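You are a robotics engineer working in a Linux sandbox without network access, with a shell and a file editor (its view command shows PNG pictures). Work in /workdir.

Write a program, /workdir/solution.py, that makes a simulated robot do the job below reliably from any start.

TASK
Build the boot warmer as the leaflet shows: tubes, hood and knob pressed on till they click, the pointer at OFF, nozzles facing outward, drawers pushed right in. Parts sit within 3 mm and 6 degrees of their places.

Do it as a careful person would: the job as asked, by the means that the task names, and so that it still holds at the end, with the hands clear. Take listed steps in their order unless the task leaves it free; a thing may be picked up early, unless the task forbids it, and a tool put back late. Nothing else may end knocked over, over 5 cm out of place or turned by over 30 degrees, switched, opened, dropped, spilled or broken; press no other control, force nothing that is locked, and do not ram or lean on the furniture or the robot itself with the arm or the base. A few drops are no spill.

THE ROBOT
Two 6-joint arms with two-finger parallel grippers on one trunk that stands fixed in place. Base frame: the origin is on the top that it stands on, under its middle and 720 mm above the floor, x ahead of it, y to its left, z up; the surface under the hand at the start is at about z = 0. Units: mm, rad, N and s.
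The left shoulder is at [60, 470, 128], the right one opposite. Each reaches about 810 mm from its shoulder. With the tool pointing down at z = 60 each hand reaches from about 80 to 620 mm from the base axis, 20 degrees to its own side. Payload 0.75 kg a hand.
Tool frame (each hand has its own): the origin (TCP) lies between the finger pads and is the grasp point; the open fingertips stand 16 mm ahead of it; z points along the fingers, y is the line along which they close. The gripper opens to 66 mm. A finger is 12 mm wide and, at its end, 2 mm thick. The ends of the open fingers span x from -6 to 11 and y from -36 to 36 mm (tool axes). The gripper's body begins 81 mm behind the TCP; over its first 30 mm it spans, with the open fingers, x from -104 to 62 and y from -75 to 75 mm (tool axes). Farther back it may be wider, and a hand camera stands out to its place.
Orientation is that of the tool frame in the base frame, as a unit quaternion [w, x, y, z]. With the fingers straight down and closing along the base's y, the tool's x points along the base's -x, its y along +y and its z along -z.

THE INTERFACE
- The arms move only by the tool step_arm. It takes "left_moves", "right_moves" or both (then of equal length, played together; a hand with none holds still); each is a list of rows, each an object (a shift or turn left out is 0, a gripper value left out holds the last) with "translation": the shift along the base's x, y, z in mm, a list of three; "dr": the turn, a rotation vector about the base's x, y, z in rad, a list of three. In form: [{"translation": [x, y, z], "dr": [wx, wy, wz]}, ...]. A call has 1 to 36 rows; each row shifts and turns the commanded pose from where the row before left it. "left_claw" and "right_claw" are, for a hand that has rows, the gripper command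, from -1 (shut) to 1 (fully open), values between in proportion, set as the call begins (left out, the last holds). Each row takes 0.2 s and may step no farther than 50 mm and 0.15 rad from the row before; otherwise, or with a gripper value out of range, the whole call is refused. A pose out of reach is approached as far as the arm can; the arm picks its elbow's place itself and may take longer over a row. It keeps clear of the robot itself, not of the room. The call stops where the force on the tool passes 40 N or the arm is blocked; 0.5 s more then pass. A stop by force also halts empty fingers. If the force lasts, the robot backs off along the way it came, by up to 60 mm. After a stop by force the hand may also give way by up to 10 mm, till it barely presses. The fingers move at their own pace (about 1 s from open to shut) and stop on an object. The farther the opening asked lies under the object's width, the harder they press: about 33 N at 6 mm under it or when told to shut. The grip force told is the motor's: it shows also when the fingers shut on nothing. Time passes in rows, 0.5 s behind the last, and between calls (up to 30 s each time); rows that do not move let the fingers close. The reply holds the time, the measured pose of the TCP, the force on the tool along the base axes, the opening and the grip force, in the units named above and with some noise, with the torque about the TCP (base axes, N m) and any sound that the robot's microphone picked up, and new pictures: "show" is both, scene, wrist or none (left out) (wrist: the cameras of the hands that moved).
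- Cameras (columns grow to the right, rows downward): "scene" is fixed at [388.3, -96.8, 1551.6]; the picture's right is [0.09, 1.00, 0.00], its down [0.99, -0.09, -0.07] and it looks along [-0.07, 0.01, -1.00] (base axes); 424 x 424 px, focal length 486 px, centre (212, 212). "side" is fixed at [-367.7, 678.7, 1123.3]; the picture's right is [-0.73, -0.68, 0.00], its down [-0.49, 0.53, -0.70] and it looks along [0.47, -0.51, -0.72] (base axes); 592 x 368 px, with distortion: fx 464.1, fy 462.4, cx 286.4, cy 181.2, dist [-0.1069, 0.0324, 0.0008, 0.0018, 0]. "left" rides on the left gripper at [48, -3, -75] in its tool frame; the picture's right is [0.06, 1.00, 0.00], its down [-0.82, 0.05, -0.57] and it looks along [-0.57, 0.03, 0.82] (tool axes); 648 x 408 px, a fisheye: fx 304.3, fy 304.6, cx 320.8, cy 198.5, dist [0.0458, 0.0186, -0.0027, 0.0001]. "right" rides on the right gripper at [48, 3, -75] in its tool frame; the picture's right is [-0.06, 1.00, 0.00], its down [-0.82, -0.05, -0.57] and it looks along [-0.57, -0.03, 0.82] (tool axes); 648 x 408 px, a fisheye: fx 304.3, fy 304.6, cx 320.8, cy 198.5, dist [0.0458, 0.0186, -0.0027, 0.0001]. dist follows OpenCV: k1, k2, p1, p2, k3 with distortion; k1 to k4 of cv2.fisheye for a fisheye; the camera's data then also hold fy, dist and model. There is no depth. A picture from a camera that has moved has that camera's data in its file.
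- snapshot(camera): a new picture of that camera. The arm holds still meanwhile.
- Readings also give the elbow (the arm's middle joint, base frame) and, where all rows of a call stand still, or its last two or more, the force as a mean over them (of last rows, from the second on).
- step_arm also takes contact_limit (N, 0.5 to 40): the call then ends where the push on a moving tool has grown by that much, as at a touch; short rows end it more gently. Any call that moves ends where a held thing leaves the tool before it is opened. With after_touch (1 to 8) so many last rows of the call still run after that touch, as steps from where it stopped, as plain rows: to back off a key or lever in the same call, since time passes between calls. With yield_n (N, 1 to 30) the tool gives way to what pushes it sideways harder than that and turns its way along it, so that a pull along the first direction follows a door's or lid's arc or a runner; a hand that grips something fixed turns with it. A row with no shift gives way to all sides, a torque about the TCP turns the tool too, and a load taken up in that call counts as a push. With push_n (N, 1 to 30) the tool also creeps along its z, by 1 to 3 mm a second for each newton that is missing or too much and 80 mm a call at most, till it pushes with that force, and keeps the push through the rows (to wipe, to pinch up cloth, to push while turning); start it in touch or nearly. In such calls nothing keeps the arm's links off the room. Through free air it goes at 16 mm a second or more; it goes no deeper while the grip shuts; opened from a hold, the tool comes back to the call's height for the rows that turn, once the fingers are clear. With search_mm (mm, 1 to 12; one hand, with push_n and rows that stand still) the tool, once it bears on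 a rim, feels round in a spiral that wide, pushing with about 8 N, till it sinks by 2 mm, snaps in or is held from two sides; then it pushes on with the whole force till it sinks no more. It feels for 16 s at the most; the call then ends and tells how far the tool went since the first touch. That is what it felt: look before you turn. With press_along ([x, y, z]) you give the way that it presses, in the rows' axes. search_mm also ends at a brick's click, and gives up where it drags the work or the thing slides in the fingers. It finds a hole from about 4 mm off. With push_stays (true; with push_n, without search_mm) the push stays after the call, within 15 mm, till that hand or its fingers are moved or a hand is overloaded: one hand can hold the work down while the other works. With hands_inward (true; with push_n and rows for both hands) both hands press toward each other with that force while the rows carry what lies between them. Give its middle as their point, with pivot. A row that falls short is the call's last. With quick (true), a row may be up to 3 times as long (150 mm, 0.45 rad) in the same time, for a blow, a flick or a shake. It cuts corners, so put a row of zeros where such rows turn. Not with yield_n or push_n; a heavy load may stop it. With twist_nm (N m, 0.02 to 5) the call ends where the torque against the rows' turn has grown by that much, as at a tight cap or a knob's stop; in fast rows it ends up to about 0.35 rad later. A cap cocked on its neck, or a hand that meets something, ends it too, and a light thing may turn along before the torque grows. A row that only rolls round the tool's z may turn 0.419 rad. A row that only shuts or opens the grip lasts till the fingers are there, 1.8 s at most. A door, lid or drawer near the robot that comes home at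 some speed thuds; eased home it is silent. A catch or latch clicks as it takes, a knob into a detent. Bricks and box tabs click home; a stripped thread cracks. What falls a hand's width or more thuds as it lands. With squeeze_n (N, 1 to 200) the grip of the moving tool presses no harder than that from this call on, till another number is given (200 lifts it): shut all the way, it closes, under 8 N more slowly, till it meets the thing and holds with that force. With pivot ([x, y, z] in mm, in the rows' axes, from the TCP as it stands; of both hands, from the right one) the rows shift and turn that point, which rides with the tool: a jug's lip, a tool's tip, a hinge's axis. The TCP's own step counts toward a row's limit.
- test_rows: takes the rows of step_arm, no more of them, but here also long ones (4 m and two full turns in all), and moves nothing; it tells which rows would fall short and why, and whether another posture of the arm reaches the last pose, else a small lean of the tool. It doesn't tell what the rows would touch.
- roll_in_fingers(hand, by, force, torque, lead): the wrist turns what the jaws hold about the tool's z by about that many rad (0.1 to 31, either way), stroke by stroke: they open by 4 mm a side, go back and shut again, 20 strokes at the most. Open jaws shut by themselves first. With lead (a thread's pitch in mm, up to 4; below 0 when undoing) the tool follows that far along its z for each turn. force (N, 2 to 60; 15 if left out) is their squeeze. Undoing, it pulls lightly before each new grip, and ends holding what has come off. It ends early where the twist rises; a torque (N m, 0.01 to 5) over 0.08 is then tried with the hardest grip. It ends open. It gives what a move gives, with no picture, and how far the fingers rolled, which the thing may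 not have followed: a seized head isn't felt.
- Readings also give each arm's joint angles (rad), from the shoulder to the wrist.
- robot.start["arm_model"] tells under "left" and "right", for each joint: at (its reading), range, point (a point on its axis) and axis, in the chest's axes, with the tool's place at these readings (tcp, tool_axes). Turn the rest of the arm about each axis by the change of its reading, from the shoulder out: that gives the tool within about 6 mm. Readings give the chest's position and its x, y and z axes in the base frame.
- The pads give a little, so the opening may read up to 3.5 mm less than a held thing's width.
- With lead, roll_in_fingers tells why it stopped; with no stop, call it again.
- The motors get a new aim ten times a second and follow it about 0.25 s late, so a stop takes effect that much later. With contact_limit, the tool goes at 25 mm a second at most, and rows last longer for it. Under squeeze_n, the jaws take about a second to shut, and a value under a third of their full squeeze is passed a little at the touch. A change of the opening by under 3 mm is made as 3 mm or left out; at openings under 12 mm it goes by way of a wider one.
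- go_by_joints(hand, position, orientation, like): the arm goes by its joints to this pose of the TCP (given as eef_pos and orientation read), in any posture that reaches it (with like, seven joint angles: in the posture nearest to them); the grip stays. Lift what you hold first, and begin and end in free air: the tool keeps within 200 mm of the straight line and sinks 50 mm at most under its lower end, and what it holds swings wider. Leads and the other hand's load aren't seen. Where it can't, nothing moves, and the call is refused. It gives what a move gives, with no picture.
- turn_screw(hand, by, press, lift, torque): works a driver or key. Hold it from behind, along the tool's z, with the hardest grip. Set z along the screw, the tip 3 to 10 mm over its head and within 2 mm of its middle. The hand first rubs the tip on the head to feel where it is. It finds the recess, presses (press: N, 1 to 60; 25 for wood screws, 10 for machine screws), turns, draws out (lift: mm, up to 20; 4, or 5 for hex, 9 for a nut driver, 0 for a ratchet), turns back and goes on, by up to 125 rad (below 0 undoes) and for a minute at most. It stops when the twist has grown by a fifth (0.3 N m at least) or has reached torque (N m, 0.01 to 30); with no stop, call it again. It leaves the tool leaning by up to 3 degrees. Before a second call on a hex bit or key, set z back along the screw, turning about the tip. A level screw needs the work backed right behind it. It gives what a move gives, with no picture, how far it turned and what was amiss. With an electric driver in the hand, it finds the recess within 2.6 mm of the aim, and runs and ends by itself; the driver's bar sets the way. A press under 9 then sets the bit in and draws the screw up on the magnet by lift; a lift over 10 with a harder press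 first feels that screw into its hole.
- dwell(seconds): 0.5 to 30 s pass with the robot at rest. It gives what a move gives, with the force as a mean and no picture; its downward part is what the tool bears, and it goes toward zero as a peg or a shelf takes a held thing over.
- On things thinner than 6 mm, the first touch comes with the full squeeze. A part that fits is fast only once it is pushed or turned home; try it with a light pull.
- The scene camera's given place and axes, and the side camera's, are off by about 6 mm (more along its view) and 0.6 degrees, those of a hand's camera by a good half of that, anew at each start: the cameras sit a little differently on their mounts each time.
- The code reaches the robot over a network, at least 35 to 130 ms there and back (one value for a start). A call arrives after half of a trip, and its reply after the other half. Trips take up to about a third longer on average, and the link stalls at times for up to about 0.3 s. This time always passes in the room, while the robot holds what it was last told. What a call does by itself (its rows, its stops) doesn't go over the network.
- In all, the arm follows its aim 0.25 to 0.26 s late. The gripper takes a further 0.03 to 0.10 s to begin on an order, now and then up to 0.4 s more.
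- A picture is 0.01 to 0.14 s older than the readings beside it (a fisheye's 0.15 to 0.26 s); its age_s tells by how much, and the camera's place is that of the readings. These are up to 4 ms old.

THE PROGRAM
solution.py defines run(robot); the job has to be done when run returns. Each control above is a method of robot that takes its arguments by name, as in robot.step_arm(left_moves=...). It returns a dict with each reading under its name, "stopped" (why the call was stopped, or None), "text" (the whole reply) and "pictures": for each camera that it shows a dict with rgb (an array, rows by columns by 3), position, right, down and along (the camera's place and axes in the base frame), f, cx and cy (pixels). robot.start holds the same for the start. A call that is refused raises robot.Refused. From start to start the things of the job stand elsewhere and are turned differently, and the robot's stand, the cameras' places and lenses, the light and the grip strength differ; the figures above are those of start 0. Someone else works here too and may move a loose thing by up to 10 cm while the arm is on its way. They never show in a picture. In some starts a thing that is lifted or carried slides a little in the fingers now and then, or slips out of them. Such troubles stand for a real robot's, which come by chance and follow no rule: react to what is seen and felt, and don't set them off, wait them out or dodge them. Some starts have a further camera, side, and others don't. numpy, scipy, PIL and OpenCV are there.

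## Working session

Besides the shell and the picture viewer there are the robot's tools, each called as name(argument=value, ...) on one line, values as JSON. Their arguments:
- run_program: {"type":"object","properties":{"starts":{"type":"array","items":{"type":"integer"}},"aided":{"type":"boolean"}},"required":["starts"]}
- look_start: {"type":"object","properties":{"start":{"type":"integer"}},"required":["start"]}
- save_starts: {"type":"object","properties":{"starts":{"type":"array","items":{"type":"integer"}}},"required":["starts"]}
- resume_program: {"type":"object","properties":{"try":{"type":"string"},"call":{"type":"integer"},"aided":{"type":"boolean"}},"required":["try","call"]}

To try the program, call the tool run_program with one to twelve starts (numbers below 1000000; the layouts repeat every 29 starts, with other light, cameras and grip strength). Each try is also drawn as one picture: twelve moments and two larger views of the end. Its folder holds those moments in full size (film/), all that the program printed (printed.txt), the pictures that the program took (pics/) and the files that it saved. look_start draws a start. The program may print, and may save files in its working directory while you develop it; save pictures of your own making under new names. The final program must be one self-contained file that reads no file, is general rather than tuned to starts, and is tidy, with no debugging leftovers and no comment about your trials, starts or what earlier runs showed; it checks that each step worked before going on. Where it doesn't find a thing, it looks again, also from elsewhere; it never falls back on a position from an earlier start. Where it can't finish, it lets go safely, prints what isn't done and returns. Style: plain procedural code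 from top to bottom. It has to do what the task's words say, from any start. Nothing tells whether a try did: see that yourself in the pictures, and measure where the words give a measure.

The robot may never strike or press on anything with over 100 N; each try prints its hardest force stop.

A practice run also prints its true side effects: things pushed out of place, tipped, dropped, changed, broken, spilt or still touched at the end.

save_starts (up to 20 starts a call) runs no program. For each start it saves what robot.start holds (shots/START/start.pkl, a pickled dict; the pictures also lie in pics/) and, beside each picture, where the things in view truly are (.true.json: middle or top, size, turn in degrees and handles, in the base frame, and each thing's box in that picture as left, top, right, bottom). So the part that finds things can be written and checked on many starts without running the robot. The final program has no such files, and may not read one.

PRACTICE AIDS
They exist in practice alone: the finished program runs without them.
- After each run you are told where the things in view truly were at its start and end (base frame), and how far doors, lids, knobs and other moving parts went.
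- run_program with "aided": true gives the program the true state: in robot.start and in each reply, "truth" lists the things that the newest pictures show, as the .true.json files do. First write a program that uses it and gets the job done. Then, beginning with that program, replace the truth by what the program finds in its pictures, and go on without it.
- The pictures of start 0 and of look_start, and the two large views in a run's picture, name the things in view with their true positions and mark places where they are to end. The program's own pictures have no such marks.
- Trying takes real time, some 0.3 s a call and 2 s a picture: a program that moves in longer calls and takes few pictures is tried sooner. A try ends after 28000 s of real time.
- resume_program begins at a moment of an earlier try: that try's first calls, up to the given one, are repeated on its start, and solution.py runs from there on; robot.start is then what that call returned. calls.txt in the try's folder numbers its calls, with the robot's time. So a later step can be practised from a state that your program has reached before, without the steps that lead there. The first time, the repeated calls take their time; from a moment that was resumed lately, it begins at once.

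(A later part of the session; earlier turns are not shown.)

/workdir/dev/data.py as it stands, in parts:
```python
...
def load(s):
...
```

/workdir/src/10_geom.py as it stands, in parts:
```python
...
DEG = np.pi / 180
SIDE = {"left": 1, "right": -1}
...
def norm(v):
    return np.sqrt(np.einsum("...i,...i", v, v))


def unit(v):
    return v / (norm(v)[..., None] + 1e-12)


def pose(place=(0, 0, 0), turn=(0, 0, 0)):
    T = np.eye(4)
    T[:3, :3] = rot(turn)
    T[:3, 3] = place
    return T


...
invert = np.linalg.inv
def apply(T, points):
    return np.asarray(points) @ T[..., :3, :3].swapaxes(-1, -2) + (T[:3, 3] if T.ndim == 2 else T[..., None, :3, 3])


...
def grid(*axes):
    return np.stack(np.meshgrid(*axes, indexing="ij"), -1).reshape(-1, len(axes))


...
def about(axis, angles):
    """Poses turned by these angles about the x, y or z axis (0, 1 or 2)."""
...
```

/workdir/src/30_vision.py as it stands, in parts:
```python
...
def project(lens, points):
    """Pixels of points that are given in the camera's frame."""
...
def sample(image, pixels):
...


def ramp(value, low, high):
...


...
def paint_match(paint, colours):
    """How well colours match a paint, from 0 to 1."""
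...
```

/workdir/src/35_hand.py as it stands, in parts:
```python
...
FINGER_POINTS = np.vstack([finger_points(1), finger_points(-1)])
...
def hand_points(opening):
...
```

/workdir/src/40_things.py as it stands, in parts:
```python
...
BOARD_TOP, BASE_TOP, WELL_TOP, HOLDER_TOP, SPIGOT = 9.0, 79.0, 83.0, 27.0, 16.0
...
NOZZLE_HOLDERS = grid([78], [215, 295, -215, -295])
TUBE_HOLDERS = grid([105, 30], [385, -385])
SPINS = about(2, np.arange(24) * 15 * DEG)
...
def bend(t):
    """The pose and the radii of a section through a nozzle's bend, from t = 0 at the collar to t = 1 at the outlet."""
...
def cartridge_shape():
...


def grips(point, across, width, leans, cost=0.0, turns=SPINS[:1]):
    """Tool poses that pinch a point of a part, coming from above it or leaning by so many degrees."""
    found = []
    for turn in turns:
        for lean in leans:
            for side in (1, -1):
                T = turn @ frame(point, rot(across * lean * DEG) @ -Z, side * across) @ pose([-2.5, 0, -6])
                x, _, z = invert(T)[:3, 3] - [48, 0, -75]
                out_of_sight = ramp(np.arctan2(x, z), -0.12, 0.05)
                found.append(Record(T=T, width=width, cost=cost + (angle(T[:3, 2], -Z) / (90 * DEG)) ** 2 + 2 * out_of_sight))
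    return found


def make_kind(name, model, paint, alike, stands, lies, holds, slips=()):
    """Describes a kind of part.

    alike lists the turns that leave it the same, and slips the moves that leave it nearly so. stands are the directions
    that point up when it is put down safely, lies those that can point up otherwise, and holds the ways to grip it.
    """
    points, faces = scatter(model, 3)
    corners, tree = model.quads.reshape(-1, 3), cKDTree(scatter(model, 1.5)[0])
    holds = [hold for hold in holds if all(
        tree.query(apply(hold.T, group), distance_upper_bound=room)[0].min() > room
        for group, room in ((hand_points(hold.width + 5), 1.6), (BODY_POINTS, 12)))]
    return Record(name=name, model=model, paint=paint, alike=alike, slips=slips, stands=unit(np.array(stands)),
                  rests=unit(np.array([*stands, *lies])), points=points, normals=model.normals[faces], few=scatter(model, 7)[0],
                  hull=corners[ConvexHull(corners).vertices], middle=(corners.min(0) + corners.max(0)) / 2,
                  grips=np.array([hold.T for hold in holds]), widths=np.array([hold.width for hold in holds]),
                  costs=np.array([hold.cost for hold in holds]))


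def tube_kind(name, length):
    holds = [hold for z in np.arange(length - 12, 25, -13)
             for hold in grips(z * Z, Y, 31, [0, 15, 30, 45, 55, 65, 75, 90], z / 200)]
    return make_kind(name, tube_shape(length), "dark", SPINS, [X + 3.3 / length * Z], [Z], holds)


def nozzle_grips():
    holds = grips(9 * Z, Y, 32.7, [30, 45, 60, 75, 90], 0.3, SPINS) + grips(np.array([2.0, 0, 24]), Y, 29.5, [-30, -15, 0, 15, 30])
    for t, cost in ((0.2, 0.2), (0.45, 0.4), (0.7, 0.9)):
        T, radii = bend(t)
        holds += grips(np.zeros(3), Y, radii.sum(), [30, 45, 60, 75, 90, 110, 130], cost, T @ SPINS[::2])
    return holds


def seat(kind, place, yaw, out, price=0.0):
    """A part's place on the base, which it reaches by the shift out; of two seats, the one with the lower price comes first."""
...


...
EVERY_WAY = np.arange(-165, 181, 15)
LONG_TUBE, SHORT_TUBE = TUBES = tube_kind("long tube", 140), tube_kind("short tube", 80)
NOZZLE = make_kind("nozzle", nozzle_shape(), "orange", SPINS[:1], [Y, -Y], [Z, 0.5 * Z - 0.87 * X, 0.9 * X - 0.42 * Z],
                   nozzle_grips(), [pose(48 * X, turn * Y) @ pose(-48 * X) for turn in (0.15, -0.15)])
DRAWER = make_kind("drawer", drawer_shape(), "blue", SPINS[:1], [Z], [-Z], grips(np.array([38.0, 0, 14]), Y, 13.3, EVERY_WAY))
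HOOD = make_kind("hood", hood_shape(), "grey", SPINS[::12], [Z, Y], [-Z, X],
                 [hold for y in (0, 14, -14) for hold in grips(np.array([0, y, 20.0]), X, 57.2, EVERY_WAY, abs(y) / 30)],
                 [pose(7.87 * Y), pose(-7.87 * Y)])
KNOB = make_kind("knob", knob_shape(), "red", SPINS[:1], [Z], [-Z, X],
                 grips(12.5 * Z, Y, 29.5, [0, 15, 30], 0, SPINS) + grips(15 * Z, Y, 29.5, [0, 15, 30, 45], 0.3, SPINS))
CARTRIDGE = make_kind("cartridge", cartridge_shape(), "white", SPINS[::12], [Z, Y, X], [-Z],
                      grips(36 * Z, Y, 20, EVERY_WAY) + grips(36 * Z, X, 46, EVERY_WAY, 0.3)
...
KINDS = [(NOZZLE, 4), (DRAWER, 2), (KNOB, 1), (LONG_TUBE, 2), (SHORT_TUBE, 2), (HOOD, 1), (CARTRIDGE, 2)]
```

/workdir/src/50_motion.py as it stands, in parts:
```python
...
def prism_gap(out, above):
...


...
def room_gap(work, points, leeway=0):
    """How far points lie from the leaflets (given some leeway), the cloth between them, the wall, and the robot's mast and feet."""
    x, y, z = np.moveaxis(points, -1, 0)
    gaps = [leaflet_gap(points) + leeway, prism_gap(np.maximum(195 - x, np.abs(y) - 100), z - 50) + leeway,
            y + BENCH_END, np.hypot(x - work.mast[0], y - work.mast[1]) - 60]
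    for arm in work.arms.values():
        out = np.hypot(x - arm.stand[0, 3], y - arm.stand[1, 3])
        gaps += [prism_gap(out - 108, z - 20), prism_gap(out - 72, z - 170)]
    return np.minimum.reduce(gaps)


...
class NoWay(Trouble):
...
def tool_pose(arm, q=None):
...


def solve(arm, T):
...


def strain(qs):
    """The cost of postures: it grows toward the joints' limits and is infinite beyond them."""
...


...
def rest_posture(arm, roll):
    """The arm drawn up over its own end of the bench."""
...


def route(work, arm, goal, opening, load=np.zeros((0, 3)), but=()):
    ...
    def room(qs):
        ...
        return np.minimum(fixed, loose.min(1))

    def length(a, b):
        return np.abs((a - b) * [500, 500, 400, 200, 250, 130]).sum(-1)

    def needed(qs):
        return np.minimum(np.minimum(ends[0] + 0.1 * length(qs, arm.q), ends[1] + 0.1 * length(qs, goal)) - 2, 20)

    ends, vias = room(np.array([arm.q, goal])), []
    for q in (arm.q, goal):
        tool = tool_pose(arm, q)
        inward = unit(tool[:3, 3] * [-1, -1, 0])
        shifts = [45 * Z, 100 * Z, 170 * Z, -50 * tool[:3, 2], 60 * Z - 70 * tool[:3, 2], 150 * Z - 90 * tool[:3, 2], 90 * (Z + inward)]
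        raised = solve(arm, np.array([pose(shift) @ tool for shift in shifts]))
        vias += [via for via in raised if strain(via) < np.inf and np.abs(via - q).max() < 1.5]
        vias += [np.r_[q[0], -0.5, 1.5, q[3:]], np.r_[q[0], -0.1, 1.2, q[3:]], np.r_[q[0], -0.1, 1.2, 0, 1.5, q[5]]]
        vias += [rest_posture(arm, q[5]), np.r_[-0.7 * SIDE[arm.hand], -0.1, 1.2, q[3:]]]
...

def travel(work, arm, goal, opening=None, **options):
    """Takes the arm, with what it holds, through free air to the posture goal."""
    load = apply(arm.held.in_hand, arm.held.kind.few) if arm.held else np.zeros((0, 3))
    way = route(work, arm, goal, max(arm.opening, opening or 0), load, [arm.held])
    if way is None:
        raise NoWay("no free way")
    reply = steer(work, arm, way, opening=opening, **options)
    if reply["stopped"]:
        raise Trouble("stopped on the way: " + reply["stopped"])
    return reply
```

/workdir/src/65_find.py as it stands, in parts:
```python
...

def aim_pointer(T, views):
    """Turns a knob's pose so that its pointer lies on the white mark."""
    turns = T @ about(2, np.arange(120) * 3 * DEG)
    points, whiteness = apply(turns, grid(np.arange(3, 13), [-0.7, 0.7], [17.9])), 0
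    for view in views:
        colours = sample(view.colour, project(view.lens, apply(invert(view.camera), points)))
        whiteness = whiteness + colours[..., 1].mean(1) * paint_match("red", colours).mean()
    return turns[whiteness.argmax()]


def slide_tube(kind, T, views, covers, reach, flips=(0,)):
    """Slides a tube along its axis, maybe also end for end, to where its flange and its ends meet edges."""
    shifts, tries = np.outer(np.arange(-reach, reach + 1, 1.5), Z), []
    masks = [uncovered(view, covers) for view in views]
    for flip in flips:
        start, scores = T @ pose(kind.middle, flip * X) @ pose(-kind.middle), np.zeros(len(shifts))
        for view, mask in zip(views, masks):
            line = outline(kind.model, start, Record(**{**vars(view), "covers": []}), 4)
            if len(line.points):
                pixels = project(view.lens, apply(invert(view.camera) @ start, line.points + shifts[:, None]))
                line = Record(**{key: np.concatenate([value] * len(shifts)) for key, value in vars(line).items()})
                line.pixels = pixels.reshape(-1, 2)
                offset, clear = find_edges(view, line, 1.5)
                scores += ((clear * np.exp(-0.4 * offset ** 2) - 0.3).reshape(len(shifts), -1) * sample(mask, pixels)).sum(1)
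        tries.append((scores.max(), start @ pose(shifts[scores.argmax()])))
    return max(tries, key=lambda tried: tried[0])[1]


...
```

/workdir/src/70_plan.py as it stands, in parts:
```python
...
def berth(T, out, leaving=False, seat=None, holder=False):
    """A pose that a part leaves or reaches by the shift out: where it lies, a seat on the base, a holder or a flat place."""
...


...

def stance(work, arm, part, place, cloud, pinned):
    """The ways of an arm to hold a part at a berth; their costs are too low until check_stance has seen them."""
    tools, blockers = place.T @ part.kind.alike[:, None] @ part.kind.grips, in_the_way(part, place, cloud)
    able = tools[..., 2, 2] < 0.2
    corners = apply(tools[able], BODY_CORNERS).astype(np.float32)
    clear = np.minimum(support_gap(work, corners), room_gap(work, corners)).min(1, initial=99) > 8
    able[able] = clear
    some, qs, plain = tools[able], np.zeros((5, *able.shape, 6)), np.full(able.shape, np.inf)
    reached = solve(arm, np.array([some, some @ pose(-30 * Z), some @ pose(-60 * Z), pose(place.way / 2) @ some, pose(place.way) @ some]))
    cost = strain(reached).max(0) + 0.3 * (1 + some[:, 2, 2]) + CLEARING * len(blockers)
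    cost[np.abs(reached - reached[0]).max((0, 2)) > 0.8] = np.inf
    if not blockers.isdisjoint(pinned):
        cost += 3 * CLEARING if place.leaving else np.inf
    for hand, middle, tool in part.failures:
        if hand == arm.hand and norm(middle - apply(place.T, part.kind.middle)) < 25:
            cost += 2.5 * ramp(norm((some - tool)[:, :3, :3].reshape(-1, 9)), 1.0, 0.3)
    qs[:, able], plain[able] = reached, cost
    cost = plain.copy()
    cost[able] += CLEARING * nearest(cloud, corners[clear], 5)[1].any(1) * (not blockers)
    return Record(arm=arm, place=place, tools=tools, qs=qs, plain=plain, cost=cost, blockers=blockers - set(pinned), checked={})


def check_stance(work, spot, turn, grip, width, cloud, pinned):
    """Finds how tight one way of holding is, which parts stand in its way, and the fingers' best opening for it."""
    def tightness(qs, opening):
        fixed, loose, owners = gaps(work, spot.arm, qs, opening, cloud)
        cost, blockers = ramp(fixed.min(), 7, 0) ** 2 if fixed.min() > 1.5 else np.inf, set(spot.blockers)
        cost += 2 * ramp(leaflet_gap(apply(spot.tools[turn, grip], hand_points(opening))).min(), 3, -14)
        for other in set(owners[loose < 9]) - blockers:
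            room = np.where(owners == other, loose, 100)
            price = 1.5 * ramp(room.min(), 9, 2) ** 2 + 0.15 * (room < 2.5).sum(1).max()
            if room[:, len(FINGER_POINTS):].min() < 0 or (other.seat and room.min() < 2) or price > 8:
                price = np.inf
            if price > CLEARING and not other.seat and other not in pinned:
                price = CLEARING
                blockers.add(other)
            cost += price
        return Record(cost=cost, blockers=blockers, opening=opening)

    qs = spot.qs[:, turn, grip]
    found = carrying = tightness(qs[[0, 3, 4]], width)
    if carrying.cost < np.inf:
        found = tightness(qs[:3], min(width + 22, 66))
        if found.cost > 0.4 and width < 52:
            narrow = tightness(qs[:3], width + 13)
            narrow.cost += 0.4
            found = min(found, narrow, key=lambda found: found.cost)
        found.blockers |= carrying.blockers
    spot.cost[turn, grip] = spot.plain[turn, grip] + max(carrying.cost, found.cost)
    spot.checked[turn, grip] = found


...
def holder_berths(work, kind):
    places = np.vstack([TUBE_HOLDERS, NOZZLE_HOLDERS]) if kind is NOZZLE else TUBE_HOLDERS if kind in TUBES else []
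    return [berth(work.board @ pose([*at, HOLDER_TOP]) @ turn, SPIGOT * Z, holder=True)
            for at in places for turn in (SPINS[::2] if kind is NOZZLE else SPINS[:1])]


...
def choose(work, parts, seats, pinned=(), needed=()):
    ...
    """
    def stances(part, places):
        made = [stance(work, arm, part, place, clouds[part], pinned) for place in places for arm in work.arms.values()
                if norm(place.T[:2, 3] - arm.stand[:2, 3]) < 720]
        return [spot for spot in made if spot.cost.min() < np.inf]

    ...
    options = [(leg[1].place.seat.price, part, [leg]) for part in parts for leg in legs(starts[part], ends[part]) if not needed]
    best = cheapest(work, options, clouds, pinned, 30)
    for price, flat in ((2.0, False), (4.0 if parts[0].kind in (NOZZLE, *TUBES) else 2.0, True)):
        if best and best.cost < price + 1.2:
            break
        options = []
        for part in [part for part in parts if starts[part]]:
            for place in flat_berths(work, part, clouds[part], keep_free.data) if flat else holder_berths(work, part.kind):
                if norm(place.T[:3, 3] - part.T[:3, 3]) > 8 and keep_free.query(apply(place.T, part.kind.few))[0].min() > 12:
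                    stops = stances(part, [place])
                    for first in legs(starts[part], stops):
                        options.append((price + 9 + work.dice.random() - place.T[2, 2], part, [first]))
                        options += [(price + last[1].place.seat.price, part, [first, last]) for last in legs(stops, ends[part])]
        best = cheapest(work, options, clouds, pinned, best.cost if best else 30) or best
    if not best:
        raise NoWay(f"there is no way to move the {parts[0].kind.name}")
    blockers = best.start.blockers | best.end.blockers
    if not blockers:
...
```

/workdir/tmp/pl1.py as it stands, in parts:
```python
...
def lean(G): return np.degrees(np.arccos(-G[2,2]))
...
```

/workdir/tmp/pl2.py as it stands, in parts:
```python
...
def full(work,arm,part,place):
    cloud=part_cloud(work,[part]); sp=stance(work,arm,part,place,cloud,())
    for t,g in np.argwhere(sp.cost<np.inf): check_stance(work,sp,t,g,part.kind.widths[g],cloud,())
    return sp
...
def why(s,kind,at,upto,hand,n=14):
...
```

View /workdir/tmp/a.png

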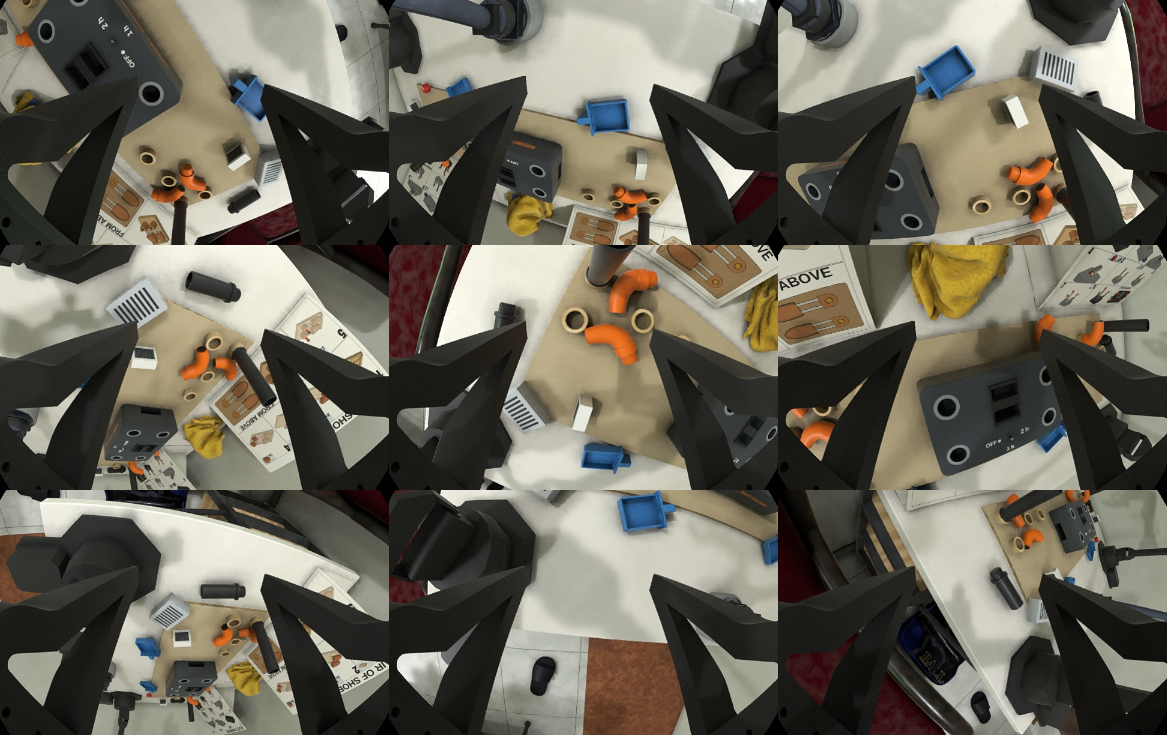

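```bash
cd /workdir; export OMP_NUM_THREADS=1 OPENBLAS_NUM_THREADS=1; python3 - <<'EOF'
p='/workdir/src/40_things.py'; s=open(p).read()
s=s.replace('''def grips(point, across, width, leans, cost=0.0, turns=SPINS[:1]):
    """Tool poses that pinch a point of a part, coming from above it or leaning by so many degrees."""''','''def grips(point, across, width, leans, cost=0.0, turns=SPINS[:1], depth=9):
    """Tool poses that pinch a point of a part this far behind the fingertips, from above it or leaning by so many degrees."""''')
s=s.replace("@ pose([-2.5, 0, -6])","@ pose([-3, 0, depth - 15])")
s=s.replace("hand_points(hold.width + 5), 1.6","hand_points(hold.width + 5.5), 1.6")
s=s.replace('''[0, 15, 30, 45, 55, 65, 75, 90], z / 200)]
''','''[0, 15, 30, 45, 55, 65, 75, 90], z / 200)]
    holds += [hold for z in np.arange(length - 15, 25, -20) for hold in grips(z * Z, Y, 31, [65, 78, 90], z / 200 + 0.8, depth=4.5)]
''')
s=s.replace('''    holds = grips(9 * Z, Y, 32.7, [30, 45, 60, 75, 90], 0.3, SPINS) + grips(np.array([2.0, 0, 24]), Y, 29.5, [-30, -15, 0, 15, 30])
    for t, cost in ((0.2, 0.2), (0.45, 0.4), (0.7, 0.9)):
        T, radii = bend(t)
        holds += grips(np.zeros(3), Y, radii.sum(), [30, 45, 60, 75, 90, 110, 130], cost, T @ SPINS[::2])
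''','''    holds = grips(np.array([2.0, 0, 24]), Y, 29.5, [-30, -15, 0, 15, 30])
    for depth, extra in ((9, 0), (4.5, 0.8)):
        holds += grips(10.5 * Z, Y, 32.7, [30, 45, 60, 75, 90, 105], 0.3 + extra, SPINS, depth)
        for t, cost in ((0.2, 0.2), (0.45, 0.4), (0.7, 0.9)):
            T, radii = bend(t)
            holds += grips(np.zeros(3), Y, radii.sum(), [30, 45, 60, 75, 90, 110, 130], cost + extra, T @ SPINS[::2], depth)
''')
s=s.replace('''[Y, -Y], [Z, 0.5 * Z - 0.87 * X, 0.9 * X - 0.42 * Z],''','''[[x, y * side, z] for x, y, z in ((-0.1, 1, 0), (0.6, 0.68, -0.41)) for side in (1, -1)],
                   [Z, 0.5 * Z - 0.87 * X],''')
a=s.index("CARTRIDGE = make_kind"); b=s.index("KINDS = ")
s=s[:a]+'''CARTRIDGE = make_kind("cartridge", cartridge_shape(), "white", SPINS[::12], [Z, Y], [X, -Z],
                      grips(36 * Z, Y, 20, EVERY_WAY) + grips(36 * Z, X, 46, EVERY_WAY, 0.3)
                      + [hold for z in (37, 23, 10) for side in (1, -1)
                         for hold in grips([0, -4 * side, z], X, 46, side * EVERY_WAY[12:20], 0.4 + (37 - z) / 30)], [pose(44 * Z, np.pi * Y)])
'''+s[b:]
s=s.replace("grips(12.5 * Z, Y, 29.5, [0, 15, 30], 0, SPINS) + grips(15 * Z, Y, 29.5, [0, 15, 30, 45], 0.3, SPINS))","grips(12.5 * Z, Y, 29.5, [0, 15, 30], 0, SPINS) + grips(12.5 * Z, Y, 29.5, [0, 15, 30, 45], 0.3, SPINS, 6))")
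open(p,'w').write(s)

p='/workdir/src/50_motion.py'; s=open(p).read()
s=s.replace("prism_gap(out - 108, z - 20), prism_gap(out - 72, z - 170)","prism_gap(out - 104, z - 20), prism_gap(out - 55, z - 170)")
a=s.index("    ends, vias = room("); b=s.index("def travel(")
s=s[:a]+'''    def search(vias):
        vias = vias[strain(vias) < np.inf]
        stops = np.vstack([arm.q, goal, vias[room(vias) > needed(vias)]])
        lengths, checked = length(stops[:, None], stops) + 60, np.eye(len(stops), dtype=bool)
        for _ in range(150):
            before = dijkstra(lengths, indices=1, return_predecessors=True)[1]
            if before[0] < 0:
                break
            way = [0]
            while way[-1] != 1:
                way.append(before[way[-1]])
            for i, j in zip(way, way[1:]):
                qs = np.linspace(stops[i], stops[j], int(lengths[i, j] / 28) + 4)[1:-1]
                if not checked[i, j] and any((room(qs[k::4]) < needed(qs[k::4])).any() for k in (2, 0, 1, 3)):
                    lengths[i, j] = lengths[j, i] = 0
                    break
                checked[i, j] = checked[j, i] = True
            else:
                return stops[way[1:]]
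        return None

    ends, near, far = room(np.array([arm.q, goal])), [], []
    for q in (arm.q, goal):
        tool = tool_pose(arm, q)
        inward = unit(tool[:3, 3] * [-1, -1, 0])
        shifts = [45 * Z, 100 * Z, 170 * Z, -50 * tool[:3, 2], 60 * Z - 70 * tool[:3, 2], 150 * Z - 90 * tool[:3, 2], 90 * (Z + inward)]
        near += [via for via in solve(arm, np.array([pose(shift) @ tool for shift in shifts])) if np.abs(via - q).max() < 1.5]
        far += [np.r_[q[0], -0.5, 1.5, q[3:]], np.r_[q[0], -0.1, 1.2, q[3:]], np.r_[q[0], -0.1, 1.2, 0, 1.5, q[5]]]
        far += [rest_posture(arm, q[5]), np.r_[-0.7 * SIDE[arm.hand], -0.1, 1.2, q[3:]]]
    vias = np.array(near + far)
    for more, climb in ((0, 0.1), (20, 0.04), (50, 0.01)):
        others = np.vstack([[arm.q, goal] * 4, vias])[work.dice.integers(len(vias) + 8, size=more)]
        way = search(np.vstack([vias, others + work.dice.normal([0, -0.1, 0, 0, 0, 0], 0.2, (more, 6))]))
        if way is not None:
            return way
    return None


'''+s[b:]
s=s.replace("np.minimum(ends[0] + 0.1 * length(qs, arm.q), ends[1] + 0.1 * length(qs, goal)) - 2, 20)","np.minimum(ends[0] + climb * length(qs, arm.q), ends[1] + climb * length(qs, goal)) - 2, 10 + 100 * climb)")
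open(p,'w').write(s)

p='/workdir/src/70_plan.py'; s=open(p).read()
s=s.replace("ramp(fixed.min(), 7, 0) ** 2 if fixed.min() > 1.5 else np.inf","1.8 * ramp(fixed.min(), 7, -1) ** 3 if fixed.min() > 0 else np.inf")
s=s.replace('''            price = 1.5 * ramp(room.min(), 9, 2) ** 2 + 0.15 * (room < 2.5).sum(1).max()
            if room[:, len(FINGER_POINTS):].min() < 0 or (other.seat and room.min() < 2) or price > 8:''','''            price = 1.5 * ramp(room.min(), 9, 1) ** 3 + 0.2 * (room < 2).sum(1).max()
            if room[:, len(FINGER_POINTS):].min() < 0 or (other.seat and room.min() < 1.3) or price > 8:''')
s=s.replace('''        found = tightness(qs[:3], min(width + 22, 66))
        if found.cost > 0.4 and width < 52:
            narrow = tightness(qs[:3], width + 13)
            narrow.cost += 0.4
            found = min(found, narrow, key=lambda found: found.cost)
''','''        found = tightness(qs[:3], min(width + 22, 66))
        for more, price in ((14, 0.3), (9, 0.9)):
            if found.cost > price and width + more < 65:
                narrow = tightness(qs[:3], width + more)
                narrow.cost += price
                found = min(found, narrow, key=lambda found: found.cost)
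''')
s=s.replace('''    places = np.vstack([TUBE_HOLDERS, NOZZLE_HOLDERS]) if kind is NOZZLE else TUBE_HOLDERS if kind in TUBES else []
    return [berth(work.board @ pose([*at, HOLDER_TOP]) @ turn, SPIGOT * Z, holder=True)
            for at in places for turn in (SPINS[::2] if kind is NOZZLE else SPINS[:1])]
''','''    """Poses in which a part can stand in a free holder; a nozzle can also stand in a built tube."""
    places = np.vstack([TUBE_HOLDERS, NOZZLE_HOLDERS]) if kind is NOZZLE else TUBE_HOLDERS if kind in TUBES else []
    mouths = [work.board @ pose([*at, HOLDER_TOP]) for at in places]
    if kind is NOZZLE and all(seat.part for seat in work.seats if seat.kind in TUBES):
        mouths += [work.base @ seat.T for seat in work.seats if seat.kind is NOZZLE]
    return [berth(mouth @ turn, SPIGOT * Z, holder=True) for mouth in mouths for turn in (SPINS[::2] if kind is NOZZLE else SPINS[:1])
            if all(norm(part.T[:3, 3] - mouth[:3, 3]) > 8 for part in work.parts)]
''')
s=s.replace("if norm(place.T[:3, 3] - part.T[:3, 3]) > 8 and keep_free.query(apply(place.T, part.kind.few))[0].min() > 12:","if keep_free.query(apply(place.T, part.kind.few))[0].min() > 12:")
s=s.replace('''def stance(work, arm, part, place, cloud, pinned):''','''def stance(work, arm, part, place, cloud, pinned, wanted):''').replace("able = tools[..., 2, 2] < 0.2","able = (tools[..., 2, 2] < 0.2) & wanted")
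s=s.replace('''    def stances(part, places):
        made = [stance(work, arm, part, place, clouds[part], pinned) for place in places for arm in work.arms.values()
                if norm(place.T[:2, 3] - arm.stand[:2, 3]) < 720]
''','''    def stances(part, places, partners=None):
        made = []
        for arm in work.arms.values():
            wanted = np.any([spot.cost.min(0) < np.inf for spot in partners if spot.arm is arm], 0) if partners else True
            made += [stance(work, arm, part, place, clouds[part], pinned, wanted) for place in places
                     if np.any(wanted) and norm(place.T[:2, 3] - arm.stand[:2, 3]) < 720]
''').replace("stops = stances(part, [place])","stops = stances(part, [place], starts[part] + ends[part])")
open(p,'w').write(s)

p='/workdir/src/65_find.py'; s=open(p).read()
a=s.index("def aim_pointer"); b=s.index("def slide_tube")
s=s[:a]+'''def aim_pointer(T, views):
    """Turns a knob's pose so that its pointer lies on the white mark, or faces down if there is none to be seen."""
    T = T if T[2, 2] > 0 else T @ pose(17.9 * Z, np.pi * X)
    turns = T @ about(2, np.arange(120) * 3 * DEG)
    points, whiteness = apply(turns, grid(np.arange(3, 13), [-0.7, 0.7], [17.9])), 0
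    for view in views:
        colours = sample(view.colour, project(view.lens, apply(invert(view.camera), points)))
        whiteness = whiteness + (colours[..., 1] / (colours[..., 0] + 0.1)).mean(1) * paint_match("red", colours).mean()
    return turns[whiteness.argmax()] if whiteness.max() > 1.15 * np.median(whiteness) else T @ pose(17.9 * Z, np.pi * X)


'''+s[b:]
open(p,'w').write(s)
EOF
sed -i 's/cloud,())$/cloud,(),True)/; s/check_stance(work,sp,t,g,part.kind.widths\[g\],cloud,(),True)/check_stance(work,sp,t,g,part.kind.widths[g],cloud,())/' tmp/pl2.py
python3 - <<'EOF'
import time; t=time.time()
exec(open('/workdir/dev/lib.py').read())
print(time.time()-t,[(k.name,len(k.grips)) for k,n in KINDS])
P=pickle.load(open('tmp/parts21.pkl','rb')); P=[(n,T@pose(17.9*Z,np.pi*X) if n=='knob' and T[2,2]<0 else T) for n,T in P]; pickle.dump(P,open('tmp/parts21.pkl','wb'))
EOF
(timeout 560 python3 tmp/pl1.py 0 1 2 3 4 5 6 7 8 9 10 11 12 13 > tmp/o1.txt 2>&1 &); timeout 560 python3 tmp/pl1.py 14 15 16 17 18 19 20 21 22 23 24 25 26; sleep 10; cat tmp/o1.txt
```

```text
1.9180817604064941 [('nozzle', 944), ('drawer', 24), ('knob', 336), ('long tube', 140), ('short tube', 76), ('hood', 144), ('cartridge', 192)]
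14 19/28s Dl:0.9/15 Nr>f:7.2/90(7s) Dr:0.1/15 Cl:0.4/15 Cr:1.2/30 Hl:0.3/15 Kr:0.4/15 Ll:0.4/0 Lr:1.1/55 Sr:0.6/45 Sl:0.6/45 Nr:0.0/15 Nl:1.3/66 Nr>h:4.0/60 Nl:0.0/0 Nl>f:8.8/105 Nl:2.6/86
15 6/11s Dl:0.6/15 !!NOWAY D [array([-148, -190,   20])] Cl:0.4/15 Cr:1.2/30 Hl:0.1/15 Kr:0.4/15 Ll:0.8/45 Lr:1.1/65 Sl:0.7/55 Sr:1.3/75 Nl:0.0/0 Nl:2.5/75 Nr:3.2/90 Nr>h:6.8/86 Nl:0.6/30
16 5/9s Dl:0.1/15 Dr:0.1/15 Cr:0.4/15 Hl:0.4/30 Kr:0.4/15 Lr:0.4/0 Ll:0.7/55 Sl:0.6/45 Sr:1.2/75 Nl:0.0/15 Nr:2.0/60 Nr:2.1/75 Nl>f:13.1/134 Nr:2.6/79
17 12/17s Dl:0.4/15 Nr>f:7.1/75 Dr:0.1/15 Cl:0.6/30 Cr:1.0/30 Hl:1.4/15 Kr:0.4/15 Ll:0.4/0 Lr:0.4/15 Sl:0.8/55 Sr:1.1/65 Nl:0.0/0 Nr:1.9/55 Nr:2.3/80 Nl>h:5.6/60 Nl:1.1/51
18 8/15s Dl:0.1/15 Dr:0.1/15 Cr:0.2/0 Cl>f:3.5/45 Cr:0.6/0 Hl>f:2.3/30 Hr:0.1/0 Kr:0.4/0 Ll:0.4/30 Lr:0.9/65 Sr:1.1/65 Sl:1.7/75 Nl:0.1/15 Nl:1.7/29 Nr:2.7/85 Nr:3.5/95
19 11/16s Dr:0.1/15 Dl:0.2/15 Cr:0.5/15 Cl:1.2/30 !!NOWAY H [array([-142,  396,   21])] Kr:0.4/15 Lr:0.4/0 Ll:0.4/15 Sr:1.0/65 Sl:1.3/75 Nr:0.0/0 Nl:2.1/60 Nl:2.5/85 Nr>f:9.4/105 Nr:2.9/79
20 12/15s Dl:0.6/15 Cr>f:2.4/0 Nr>h:5.5/67 Dr:0.1/15 Cr:0.4/15 Cl:1.4/30 Hl:0.5/30 Kr:0.4/0 Lr:0.9/55 Ll:1.2/75 Sl:0.6/45 Sr:1.1/75 Nr:0.0/0 Nl:0.0/15 Nl:3.4/67 Nr:5.2/95
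21 13/20s Dr>f:2.8/0 Dl:0.2/15 !!NOWAY D [array([-238,  231,   12])] Cl:0.3/0 Cr:0.9/30 Hl:0.1/0 Kr>f:3.0/30(7s) Kr:0.4/15 Ll:0.7/55 Lr:1.3/75 Sl:0.7/45 Nl:0.0/0 Nr:0.0/0 Nl:0.4/15 Nr>f:8.2/90!R2 Nr:2.3/60
22 12/18s Dr:0.1/15 Cl>f:2.5/0 Dl:0.2/15 Cr:0.4/15 Cl:1.2/30 Hl:0.5/30 Kr:0.2/0 Lr:0.4/0 Ll:3.2/90 Sr:1.0/55 Nl>h:2.5/8 Sl:2.9/90 Nr:0.0/0 Nl:0.0/15 Nr:3.6/75 !!NOWAY N [array([173, 154,  21])]
23 6/10s Dl:0.1/15 Dr:1.1/15 Cr:0.4/15 Cl:1.3/30 Hl:0.5/30 Kr:0.3/0 Ll:0.9/45 Lr:3.8/78 Sl:0.9/45 Sr:1.5/90 Nr:0.0/0 Nl:0.0/15 Nr:2.8/60 Nl>h:7.4/80 Nl:0.7/30
24 6/11s Dr:0.1/15 Dl:0.2/15 Cr:0.4/15 Cl:1.2/30 Hl:0.6/45 Kr:2.5/45 Lr:1.0/55 Sl:0.6/30 Sl:0.6/45 Nl:0.0/15 Nr:2.4/90 Nr:4.2/75 Nl>f:11.4/105 Nr:2.5/90
25 7/13s Dl:0.2/15 Dr>f:3.3/0 Dr:0.2/15 Cl:0.4/15 Cr:1.3/30 Hl:0.2/15 Kr:0.4/15 Lr:1.2/75 Ll:1.3/75 Sl:0.1/0 Sr:1.0/65 Nr:0.0/15 Nl:2.8/60 Nl:3.3/90 Nr>f:9.4/105 Nl:2.7/75
26 6/10s Dr:0.1/15 Dl:0.2/15 Cr:0.4/15 Cl:2.9/45 Hl:0.5/30 Kr:0.2/0 Ll:0.4/15 Lr:1.7/75 Sr:0.6/45 Sl:3.3/75 Nr:0.0/0 Nl:0.0/15 Nr:0.6/15 Nl>h:4.7/67 Nl:0.6/30
0 15/21s Dl:0.1/15 Dr:0.2/15 Cl:0.5/15 Cr>f:5.6/90 Cr:1.7/45 Hl:0.5/30 Kr:0.3/0 Lr:0.4/0 Nl>h:2.3/0 Ll:1.1/55 Sl:0.6/45 Sr:1.1/75 Nr:0.0/0 Nl:0.0/15 Nr:2.3/60 Nl>h:5.2/60 Nl:0.6/30
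1 10/16s Dl:0.1/15 Nr>f:7.0/90 Dr:0.2/15 Cr:0.5/15 Cl:0.7/15 Hl:0.1/15 Kr:1.3/30 Ll:0.4/0 Lr:0.7/55 Sl:0.7/55 Sr:1.0/55 Nl:0.0/0 Nr:0.0/15 Nl:2.6/75 Nr>h:6.9/75 Nl:2.7/75
2 12/17s Dr:0.0/15 Cl>f:2.5/0 Dl:0.2/15 Cr:0.4/15 Cl:2.6/30 Hl:0.5/30 Kr:0.3/0 Lr:1.3/75 Nl>h:2.5/8 Ll:1.8/75 Sl:0.5/45 Sr:0.8/55 Nr:0.0/0 Nl:0.1/15 Nr:1.4/66 Nl>f:13.9/144 Nr:3.2/93
3 8/11s Dl:0.1/15 Dr>f:6.4/0 Nr>h:2.9/47 Dr:0.2/15 Cr:0.6/15 Cl:1.2/30 Hl:0.5/30 Kr:0.4/0 Ll:0.4/15 Lr:1.1/65 Sr:0.1/0 Sl:1.4/75 Nr:0.0/0 Nl:0.0/15 Nl:1.5/29 Nr:5.2/75
4 12/21s Dr:0.1/15 Dl:0.2/15 Cr:0.5/15 Cl>f:7.6/105 Cl:1.4/45 Hl:0.2/0 Kr:0.8/0 Ll:0.4/0 Lr:1.6/90 Sr:0.1/0 Sl:1.4/75 Nl:1.3/45 Nl:1.9/82 Nr>h:4.3/60 Nr:0.8/51 Nr>f:10.6/122 Nl:3.3/90
5 11/16s Dl:0.1/15 Dr>f:6.6/0 Nr>h:6.3/62 Dr:0.2/15 Cr:0.5/15 Cl>f:3.3/15 Cl:1.2/30 Hl:0.5/30 Kr:0.3/0 Ll:0.4/15 Lr:2.3/65 Sr:0.9/55 Sl:2.9/90 Nr:0.0/0 Nl:0.0/15 Nr:0.6/15 Nl:1.5/29
6 15/20s Dl:0.7/15 Nr>h:5.5/60 Dr:0.2/15 Cl:0.4/15 Cr:1.2/30 Hl:0.2/15 Kr:0.4/15 Ll:0.9/65 Lr:1.3/55 Sl:0.6/45 Sr:1.1/65 Nr:0.1/15 Nr:3.2/75 Nl:5.2/86(5s) Nl>h:10.6/95 Nr>h:3.2/26 Nr:0.6/30
7 15/20s Dl:0.3/15 Cr>f:2.4/0 Dr:0.1/15 Cr:0.4/15 Cl:1.2/30 Hl:0.4/30 Lr>h:3.1/55(6s) Kr:0.2/0 Lr:0.4/0 Ll:1.6/65 Sl:0.7/55 Nr:0.0/0 Nl:0.4/7 Nl:3.6/60 Nr>f:10.0/90 Nr:2.9/79
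8 5/8s Dr:0.1/15 Dl:0.1/15 Cr:0.4/15 Cl:1.9/45 Hl:0.5/30 Kr:0.3/0 Ll:0.7/55 Lr:0.9/65 Sl:0.7/45 Sr:0.9/65 Nl:0.0/15 Nr:0.4/0 Nr:2.6/75 Nl:6.8/90
9 7/10s Dl:0.1/15 Dr:0.2/15 Cr:0.5/15 Cl:1.2/30 Hl:0.4/30 Kr:0.8/0 Ll:0.4/15 Lr:1.1/65 Sl:0.7/55 Sr:1.5/45 Nr:0.0/0 Nl:0.0/15 Nr:2.4/75 Nl>f:10.5/105 Nl:2.6/86
10 8/12s Dr:0.1/15 Cl>f:2.5/0 Dl:0.4/15 Cr:0.4/15 Cl:1.2/30 Hl:1.4/45 Kr:0.4/15 Lr:1.2/65 Ll:3.1/65 Sl:0.9/55 Sr:1.1/75 Nl:0.0/15 Nr:0.5/0 Nr:1.8/58 Nl>h:7.9/90 Nr:0.6/30
11 7/13s Dl:0.1/15 Dr:0.1/15 Cr:0.2/0 Cl>f:2.7/15 Cr:0.6/0 Hl>f:2.3/30 Hr:0.1/0 Kr:0.4/15 Lr:0.4/0 Ll:0.4/30 Sl:0.2/15 Sr:0.9/45 Nr:2.2/75 Nl:2.3/75 Nr:2.8/75 Nl:4.9/95
12 12/16s Dr:0.2/15 Nl>h:3.8/55 Dl:0.2/15 Cr:0.4/15 Cl:1.3/30 Hl:0.5/30 Kr>f:2.8/30 Kr:0.3/0 Ll:1.1/45 Nr>h:2.3/30 Lr:1.3/75 Sr:1.1/75 Sl:1.3/75 Nr:0.0/0 Nl:0.0/15 Nr:0.6/15 Nl>h:8.7/90 Nl:2.1/29
```

```bash
cd /workdir; export OMP_NUM_THREADS=1 OPENBLAS_NUM_THREADS=1; tail -1 tmp/o1.txt; python3 - <<'EOF'
exec(open('/workdir/tmp/pl2.py').read())
why(15,DRAWER,[-148,-190,20],6,'right',4)
why(21,DRAWER,[-238,231,12],6,'left',4)
why(22,NOZZLE,[173,154,20],6,'left',4)
why(19,HOOD,[-142,396,21],6,'left',10)
print([(round(lean(G)),G[:3,2].round(1),c.round(1)) for G,c in zip(DRAWER.grips,DRAWER.costs)])
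EOF
```

```text
12 12/16s Dr:0.2/15 Nl>h:3.8/55 Dl:0.2/15 Cr:0.4/15 Cl:1.3/30 Hl:0.5/30 Kr>f:2.8/30 Kr:0.3/0 Ll:1.1/45 Nr>h:2.3/30 Lr:1.3/75 Sr:1.1/75 Sl:1.3/75 Nr:0.0/0 Nl:0.0/15 Nr:0.6/15 Nl>h:8.7/90 Nl:2.1/29
15 drawer up [-0.02  0.24  0.97]
   0 [38.  0. 14.] lean 0 tz[ 0.2 -0.  -1. ] ty[ 1.  -0.2  0.2] strain inf fs/fr/bs/br/fix/loose [  7.  158.6  75.1 104.    7.   52. ] q[ 1.3  0.   2.3 -0.3  0.8 -3. ]
   2 [38.  0. 14.] lean 15 tz[ 0.3  0.2 -0.9] ty[-1.   0.2 -0.2] strain 0.3 fs/fr/bs/br/fix/loose [  5.9 143.5  65.2 115.2 -19.7  52. ] q[ 1.3 -0.1  2.5 -0.4  0.5  0.2]
   1 [38.  0. 14.] lean 15 tz[ 0.3  0.2 -0.9] ty[ 1.  -0.2  0.2] strain inf fs/fr/bs/br/fix/loose [  6.3 146.4  67.   68.7 -24.2  52. ] q[ 1.2 -0.1  2.5 -0.4  0.5 -3. ]
   5 [38.  0. 14.] lean 45 tz[ 0.3  0.7 -0.7] ty[ 1.  -0.2  0.2] strain inf fs/fr/bs/br/fix/loose [  6.9 118.2  -7.2  14.7 -61.4  13.4] q[ 1.1 -0.1  2.9  2.9  0.4 -0.2]
21 drawer up [ 0. -0.  1.]
   0 [38.  0. 14.] lean 0 tz[ 0.  0. -1.] ty[-1.  -0.2 -0. ] strain 0.8 fs/fr/bs/br/fix/loose [ 5.1 54.9 83.4  1.   1.  52. ] q[-1.6 -0.3  2.7  0.   0.8  2.9]
   2 [38.  0. 14.] lean 15 tz[ 0.1 -0.3 -1. ] ty[1.  0.2 0. ] strain 0.7 fs/fr/bs/br/fix/loose [  4.3  47.7  66.3  31.1 -11.6  52. ] q[-1.7 -0.5  2.8  0.2  0.6 -0.5]
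   1 [38.  0. 14.] lean 15 tz[ 0.1 -0.3 -1. ] ty[-1.  -0.2 -0. ] strain 0.9 fs/fr/bs/br/fix/loose [  4.4  44.9  69.7 -24.2 -28.7  52. ] q[-1.8 -0.5  2.8  0.2  0.6  2.6]
   4 [38.  0. 14.] lean 30 tz[ 0.1 -0.5 -0.9] ty[1.  0.2 0. ] strain inf fs/fr/bs/br/fix/loose [  4.2  31.8  44.2  13.9 -25.8  52. ] q[-1.9 -0.6  3.   0.7  0.4 -1.2]
22 nozzle up [ 0.64  0.65 -0.41]
   830 [27.  4. 41.] lean 111 tz[ 0.3 -0.  -1. ] ty[0.7 0.7 0.2] strain 0.0 fs/fr/bs/br/fix/loose [ 9.6  5.5 -2.8 19.7 -2.8 -5.1] q[-0.7  0.8  1.1  0.2  1.1 -0.1]
   482 [ 2.  4. 10.] lean 105 tz[ 0.3  0.1 -1. ] ty[ 0.9 -0.2  0.2] strain 0.0 fs/fr/bs/br/fix/loose [-3.1  9.8 13.9 25.8 -3.1 15.1] q[-0.7  0.7  1.2  0.3  1.2  0.9]
   481 [2. 4. 9.] lean 105 tz[ 0.3  0.1 -1. ] ty[-0.9  0.2 -0.2] strain 0.0 fs/fr/bs/br/fix/loose [-3.1  9.8  4.7 27.1 -3.1 15.2] q[-0.7  0.7  1.2  0.3  1.1 -2.2]
   480 [ 2.  4. 11.] lean 90 tz[ 0.3  0.4 -0.9] ty[ 0.9 -0.2  0.2] strain 0.5 fs/fr/bs/br/fix/loose [ -3.5   9.5   0.2  25.   -3.5 -21.7] q[-0.8  0.9  0.9  0.5  1.4  0.8]
19 hood up [ 0.21 -0.    0.98]
   65 [ 0. 14. 20.] lean 45 tz[ 0.5  0.5 -0.7] ty[ 0.9 -0.5  0.2] strain 0.0 fs/fr/bs/br/fix/loose [ 8.8 24.6  1.7 41.6 -0.6 -6. ] q[-1.4  0.   2.6  0.6  1.2  0.1]
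   124 [  0. -14.  20.] lean 45 tz[ 0.5  0.5 -0.7] ty[ 0.9 -0.5  0.2] strain 0.0 fs/fr/bs/br/fix/loose [ 8.8 24.6  1.7 41.6 -0.6 -6. ] q[-1.4  0.   2.6  0.6  1.2  0.1]
   28 [ 0. -0. 20.] lean 45 tz[ 0.5  0.5 -0.7] ty[ 0.9 -0.5  0.2] strain 0.0 fs/fr/bs/br/fix/loose [ 8.7 20.5  1.7 36.1 -6.4 -2.1] q[-1.4  0.   2.6  0.7  1.2  0.1]
   17 [ 0.  0. 20.] lean 45 tz[ 0.5  0.5 -0.7] ty[ 0.9 -0.5  0.2] strain 0.0 fs/fr/bs/br/fix/loose [ 8.7 20.5  1.7 36.1 -6.4 -2.1] q[-1.4  0.   2.6  0.7  1.2  0.1]
   66 [ 0. 14. 20.] lean 30 tz[ 0.4  0.3 -0.8] ty[-0.9  0.5 -0.2] strain 0.6 fs/fr/bs/br/fix/loose [ 8.2 24.  52.3 41.4 -7.3 21.1] q[-1.3 -0.2  2.7  0.6  1.  -2.8]
   123 [  0. -14.  20.] lean 30 tz[ 0.4  0.3 -0.8] ty[-0.9  0.5 -0.2] strain 0.6 fs/fr/bs/br/fix/loose [ 8.2 24.  52.3 41.4 -7.3 21.1] q[-1.3 -0.2  2.7  0.6  1.  -2.8]
   122 [  0. -14.  20.] lean 30 tz[ 0.4  0.3 -0.8] ty[ 0.9 -0.5  0.2] strain 0.1 fs/fr/bs/br/fix/loose [ 8.2 24.  39.7 31.8 -7.8 17.8] q[-1.3 -0.2  2.7  0.6  1.   0.3]
   67 [ 0. 14. 20.] lean 30 tz[ 0.4  0.3 -0.8] ty[ 0.9 -0.5  0.2] strain 0.1 fs/fr/bs/br/fix/loose [ 8.2 24.  39.7 31.8 -7.8 17.8] q[-1.3 -0.2  2.7  0.6  1.   0.3]
   76 [ 0. 14. 20.] lean 45 tz[ 0.5  0.5 -0.7] ty[ 0.9 -0.5  0.2] strain 0.1 fs/fr/bs/br/fix/loose [  8.7  16.4   1.6  30.8 -10.6   4.6] q[-1.3 -0.   2.6  0.7  1.2  0.2]
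   113 [  0. -14.  20.] lean 45 tz[ 0.5  0.5 -0.7] ty[ 0.9 -0.5  0.2] strain 0.1 fs/fr/bs/br/fix/loose [  8.7  16.4   1.6  30.8 -10.6   4.6] q[-1.3 -0.   2.6  0.7  1.2  0.2]
[(0, array([ 0.,  0., -1.]), np.float64(0.5)), (15, array([-0.3,  0. , -1. ]), np.float64(0.1)), (15, array([-0.3,  0. , -1. ]), np.float64(0.0)), (30, array([-0.5,  0. , -0.9]), np.float64(0.1)), (30, array([-0.5,  0. , -0.9]), np.float64(0.1)), (45, array([-0.7,  0. , -0.7]), np.float64(0.3)), (45, array([-0.7,  0. , -0.7]), np.float64(0.3)), (60, array([-0.9,  0. , -0.5]), np.float64(0.4)), (60, array([-0.9,  0. , -0.5]), np.float64(0.4)), (75, array([-1. ,  0. , -0.3]), np.float64(0.7)), (75, array([-1. ,  0. , -0.3]), np.float64(0.7)), (90, array([-1.,  0., -0.]), np.float64(1.0)), (90, array([-1.,  0., -0.]), np.float64(1.0)), (105, array([-1. ,  0. ,  0.3]), np.float64(1.4)), (105, array([-1. ,  0. ,  0.3]), np.float64(1.4)), (120, array([-0.9,  0. ,  0.5]), np.float64(1.8)), (120, array([-0.9,  0. ,  0.5]), np.float64(1.8)), (135, array([-0.7,  0. ,  0.7]), np.float64(2.2)), (135, array([-0.7,  0. ,  0.7]), np.float64(2.7)), (150, array([-0.5,  0. ,  0.9]), np.float64(2.8)), (150, array([-0.5,  0. ,  0.9]), np.float64(3.5)), (165, array([-0.3,  0. ,  1. ]), np.float64(3.4)), (165, array([-0.3,  0. ,  1. ]), np.float64(4.1)), (180, array([-0.,  0.,  1.]), np.float64(4.2))]
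```

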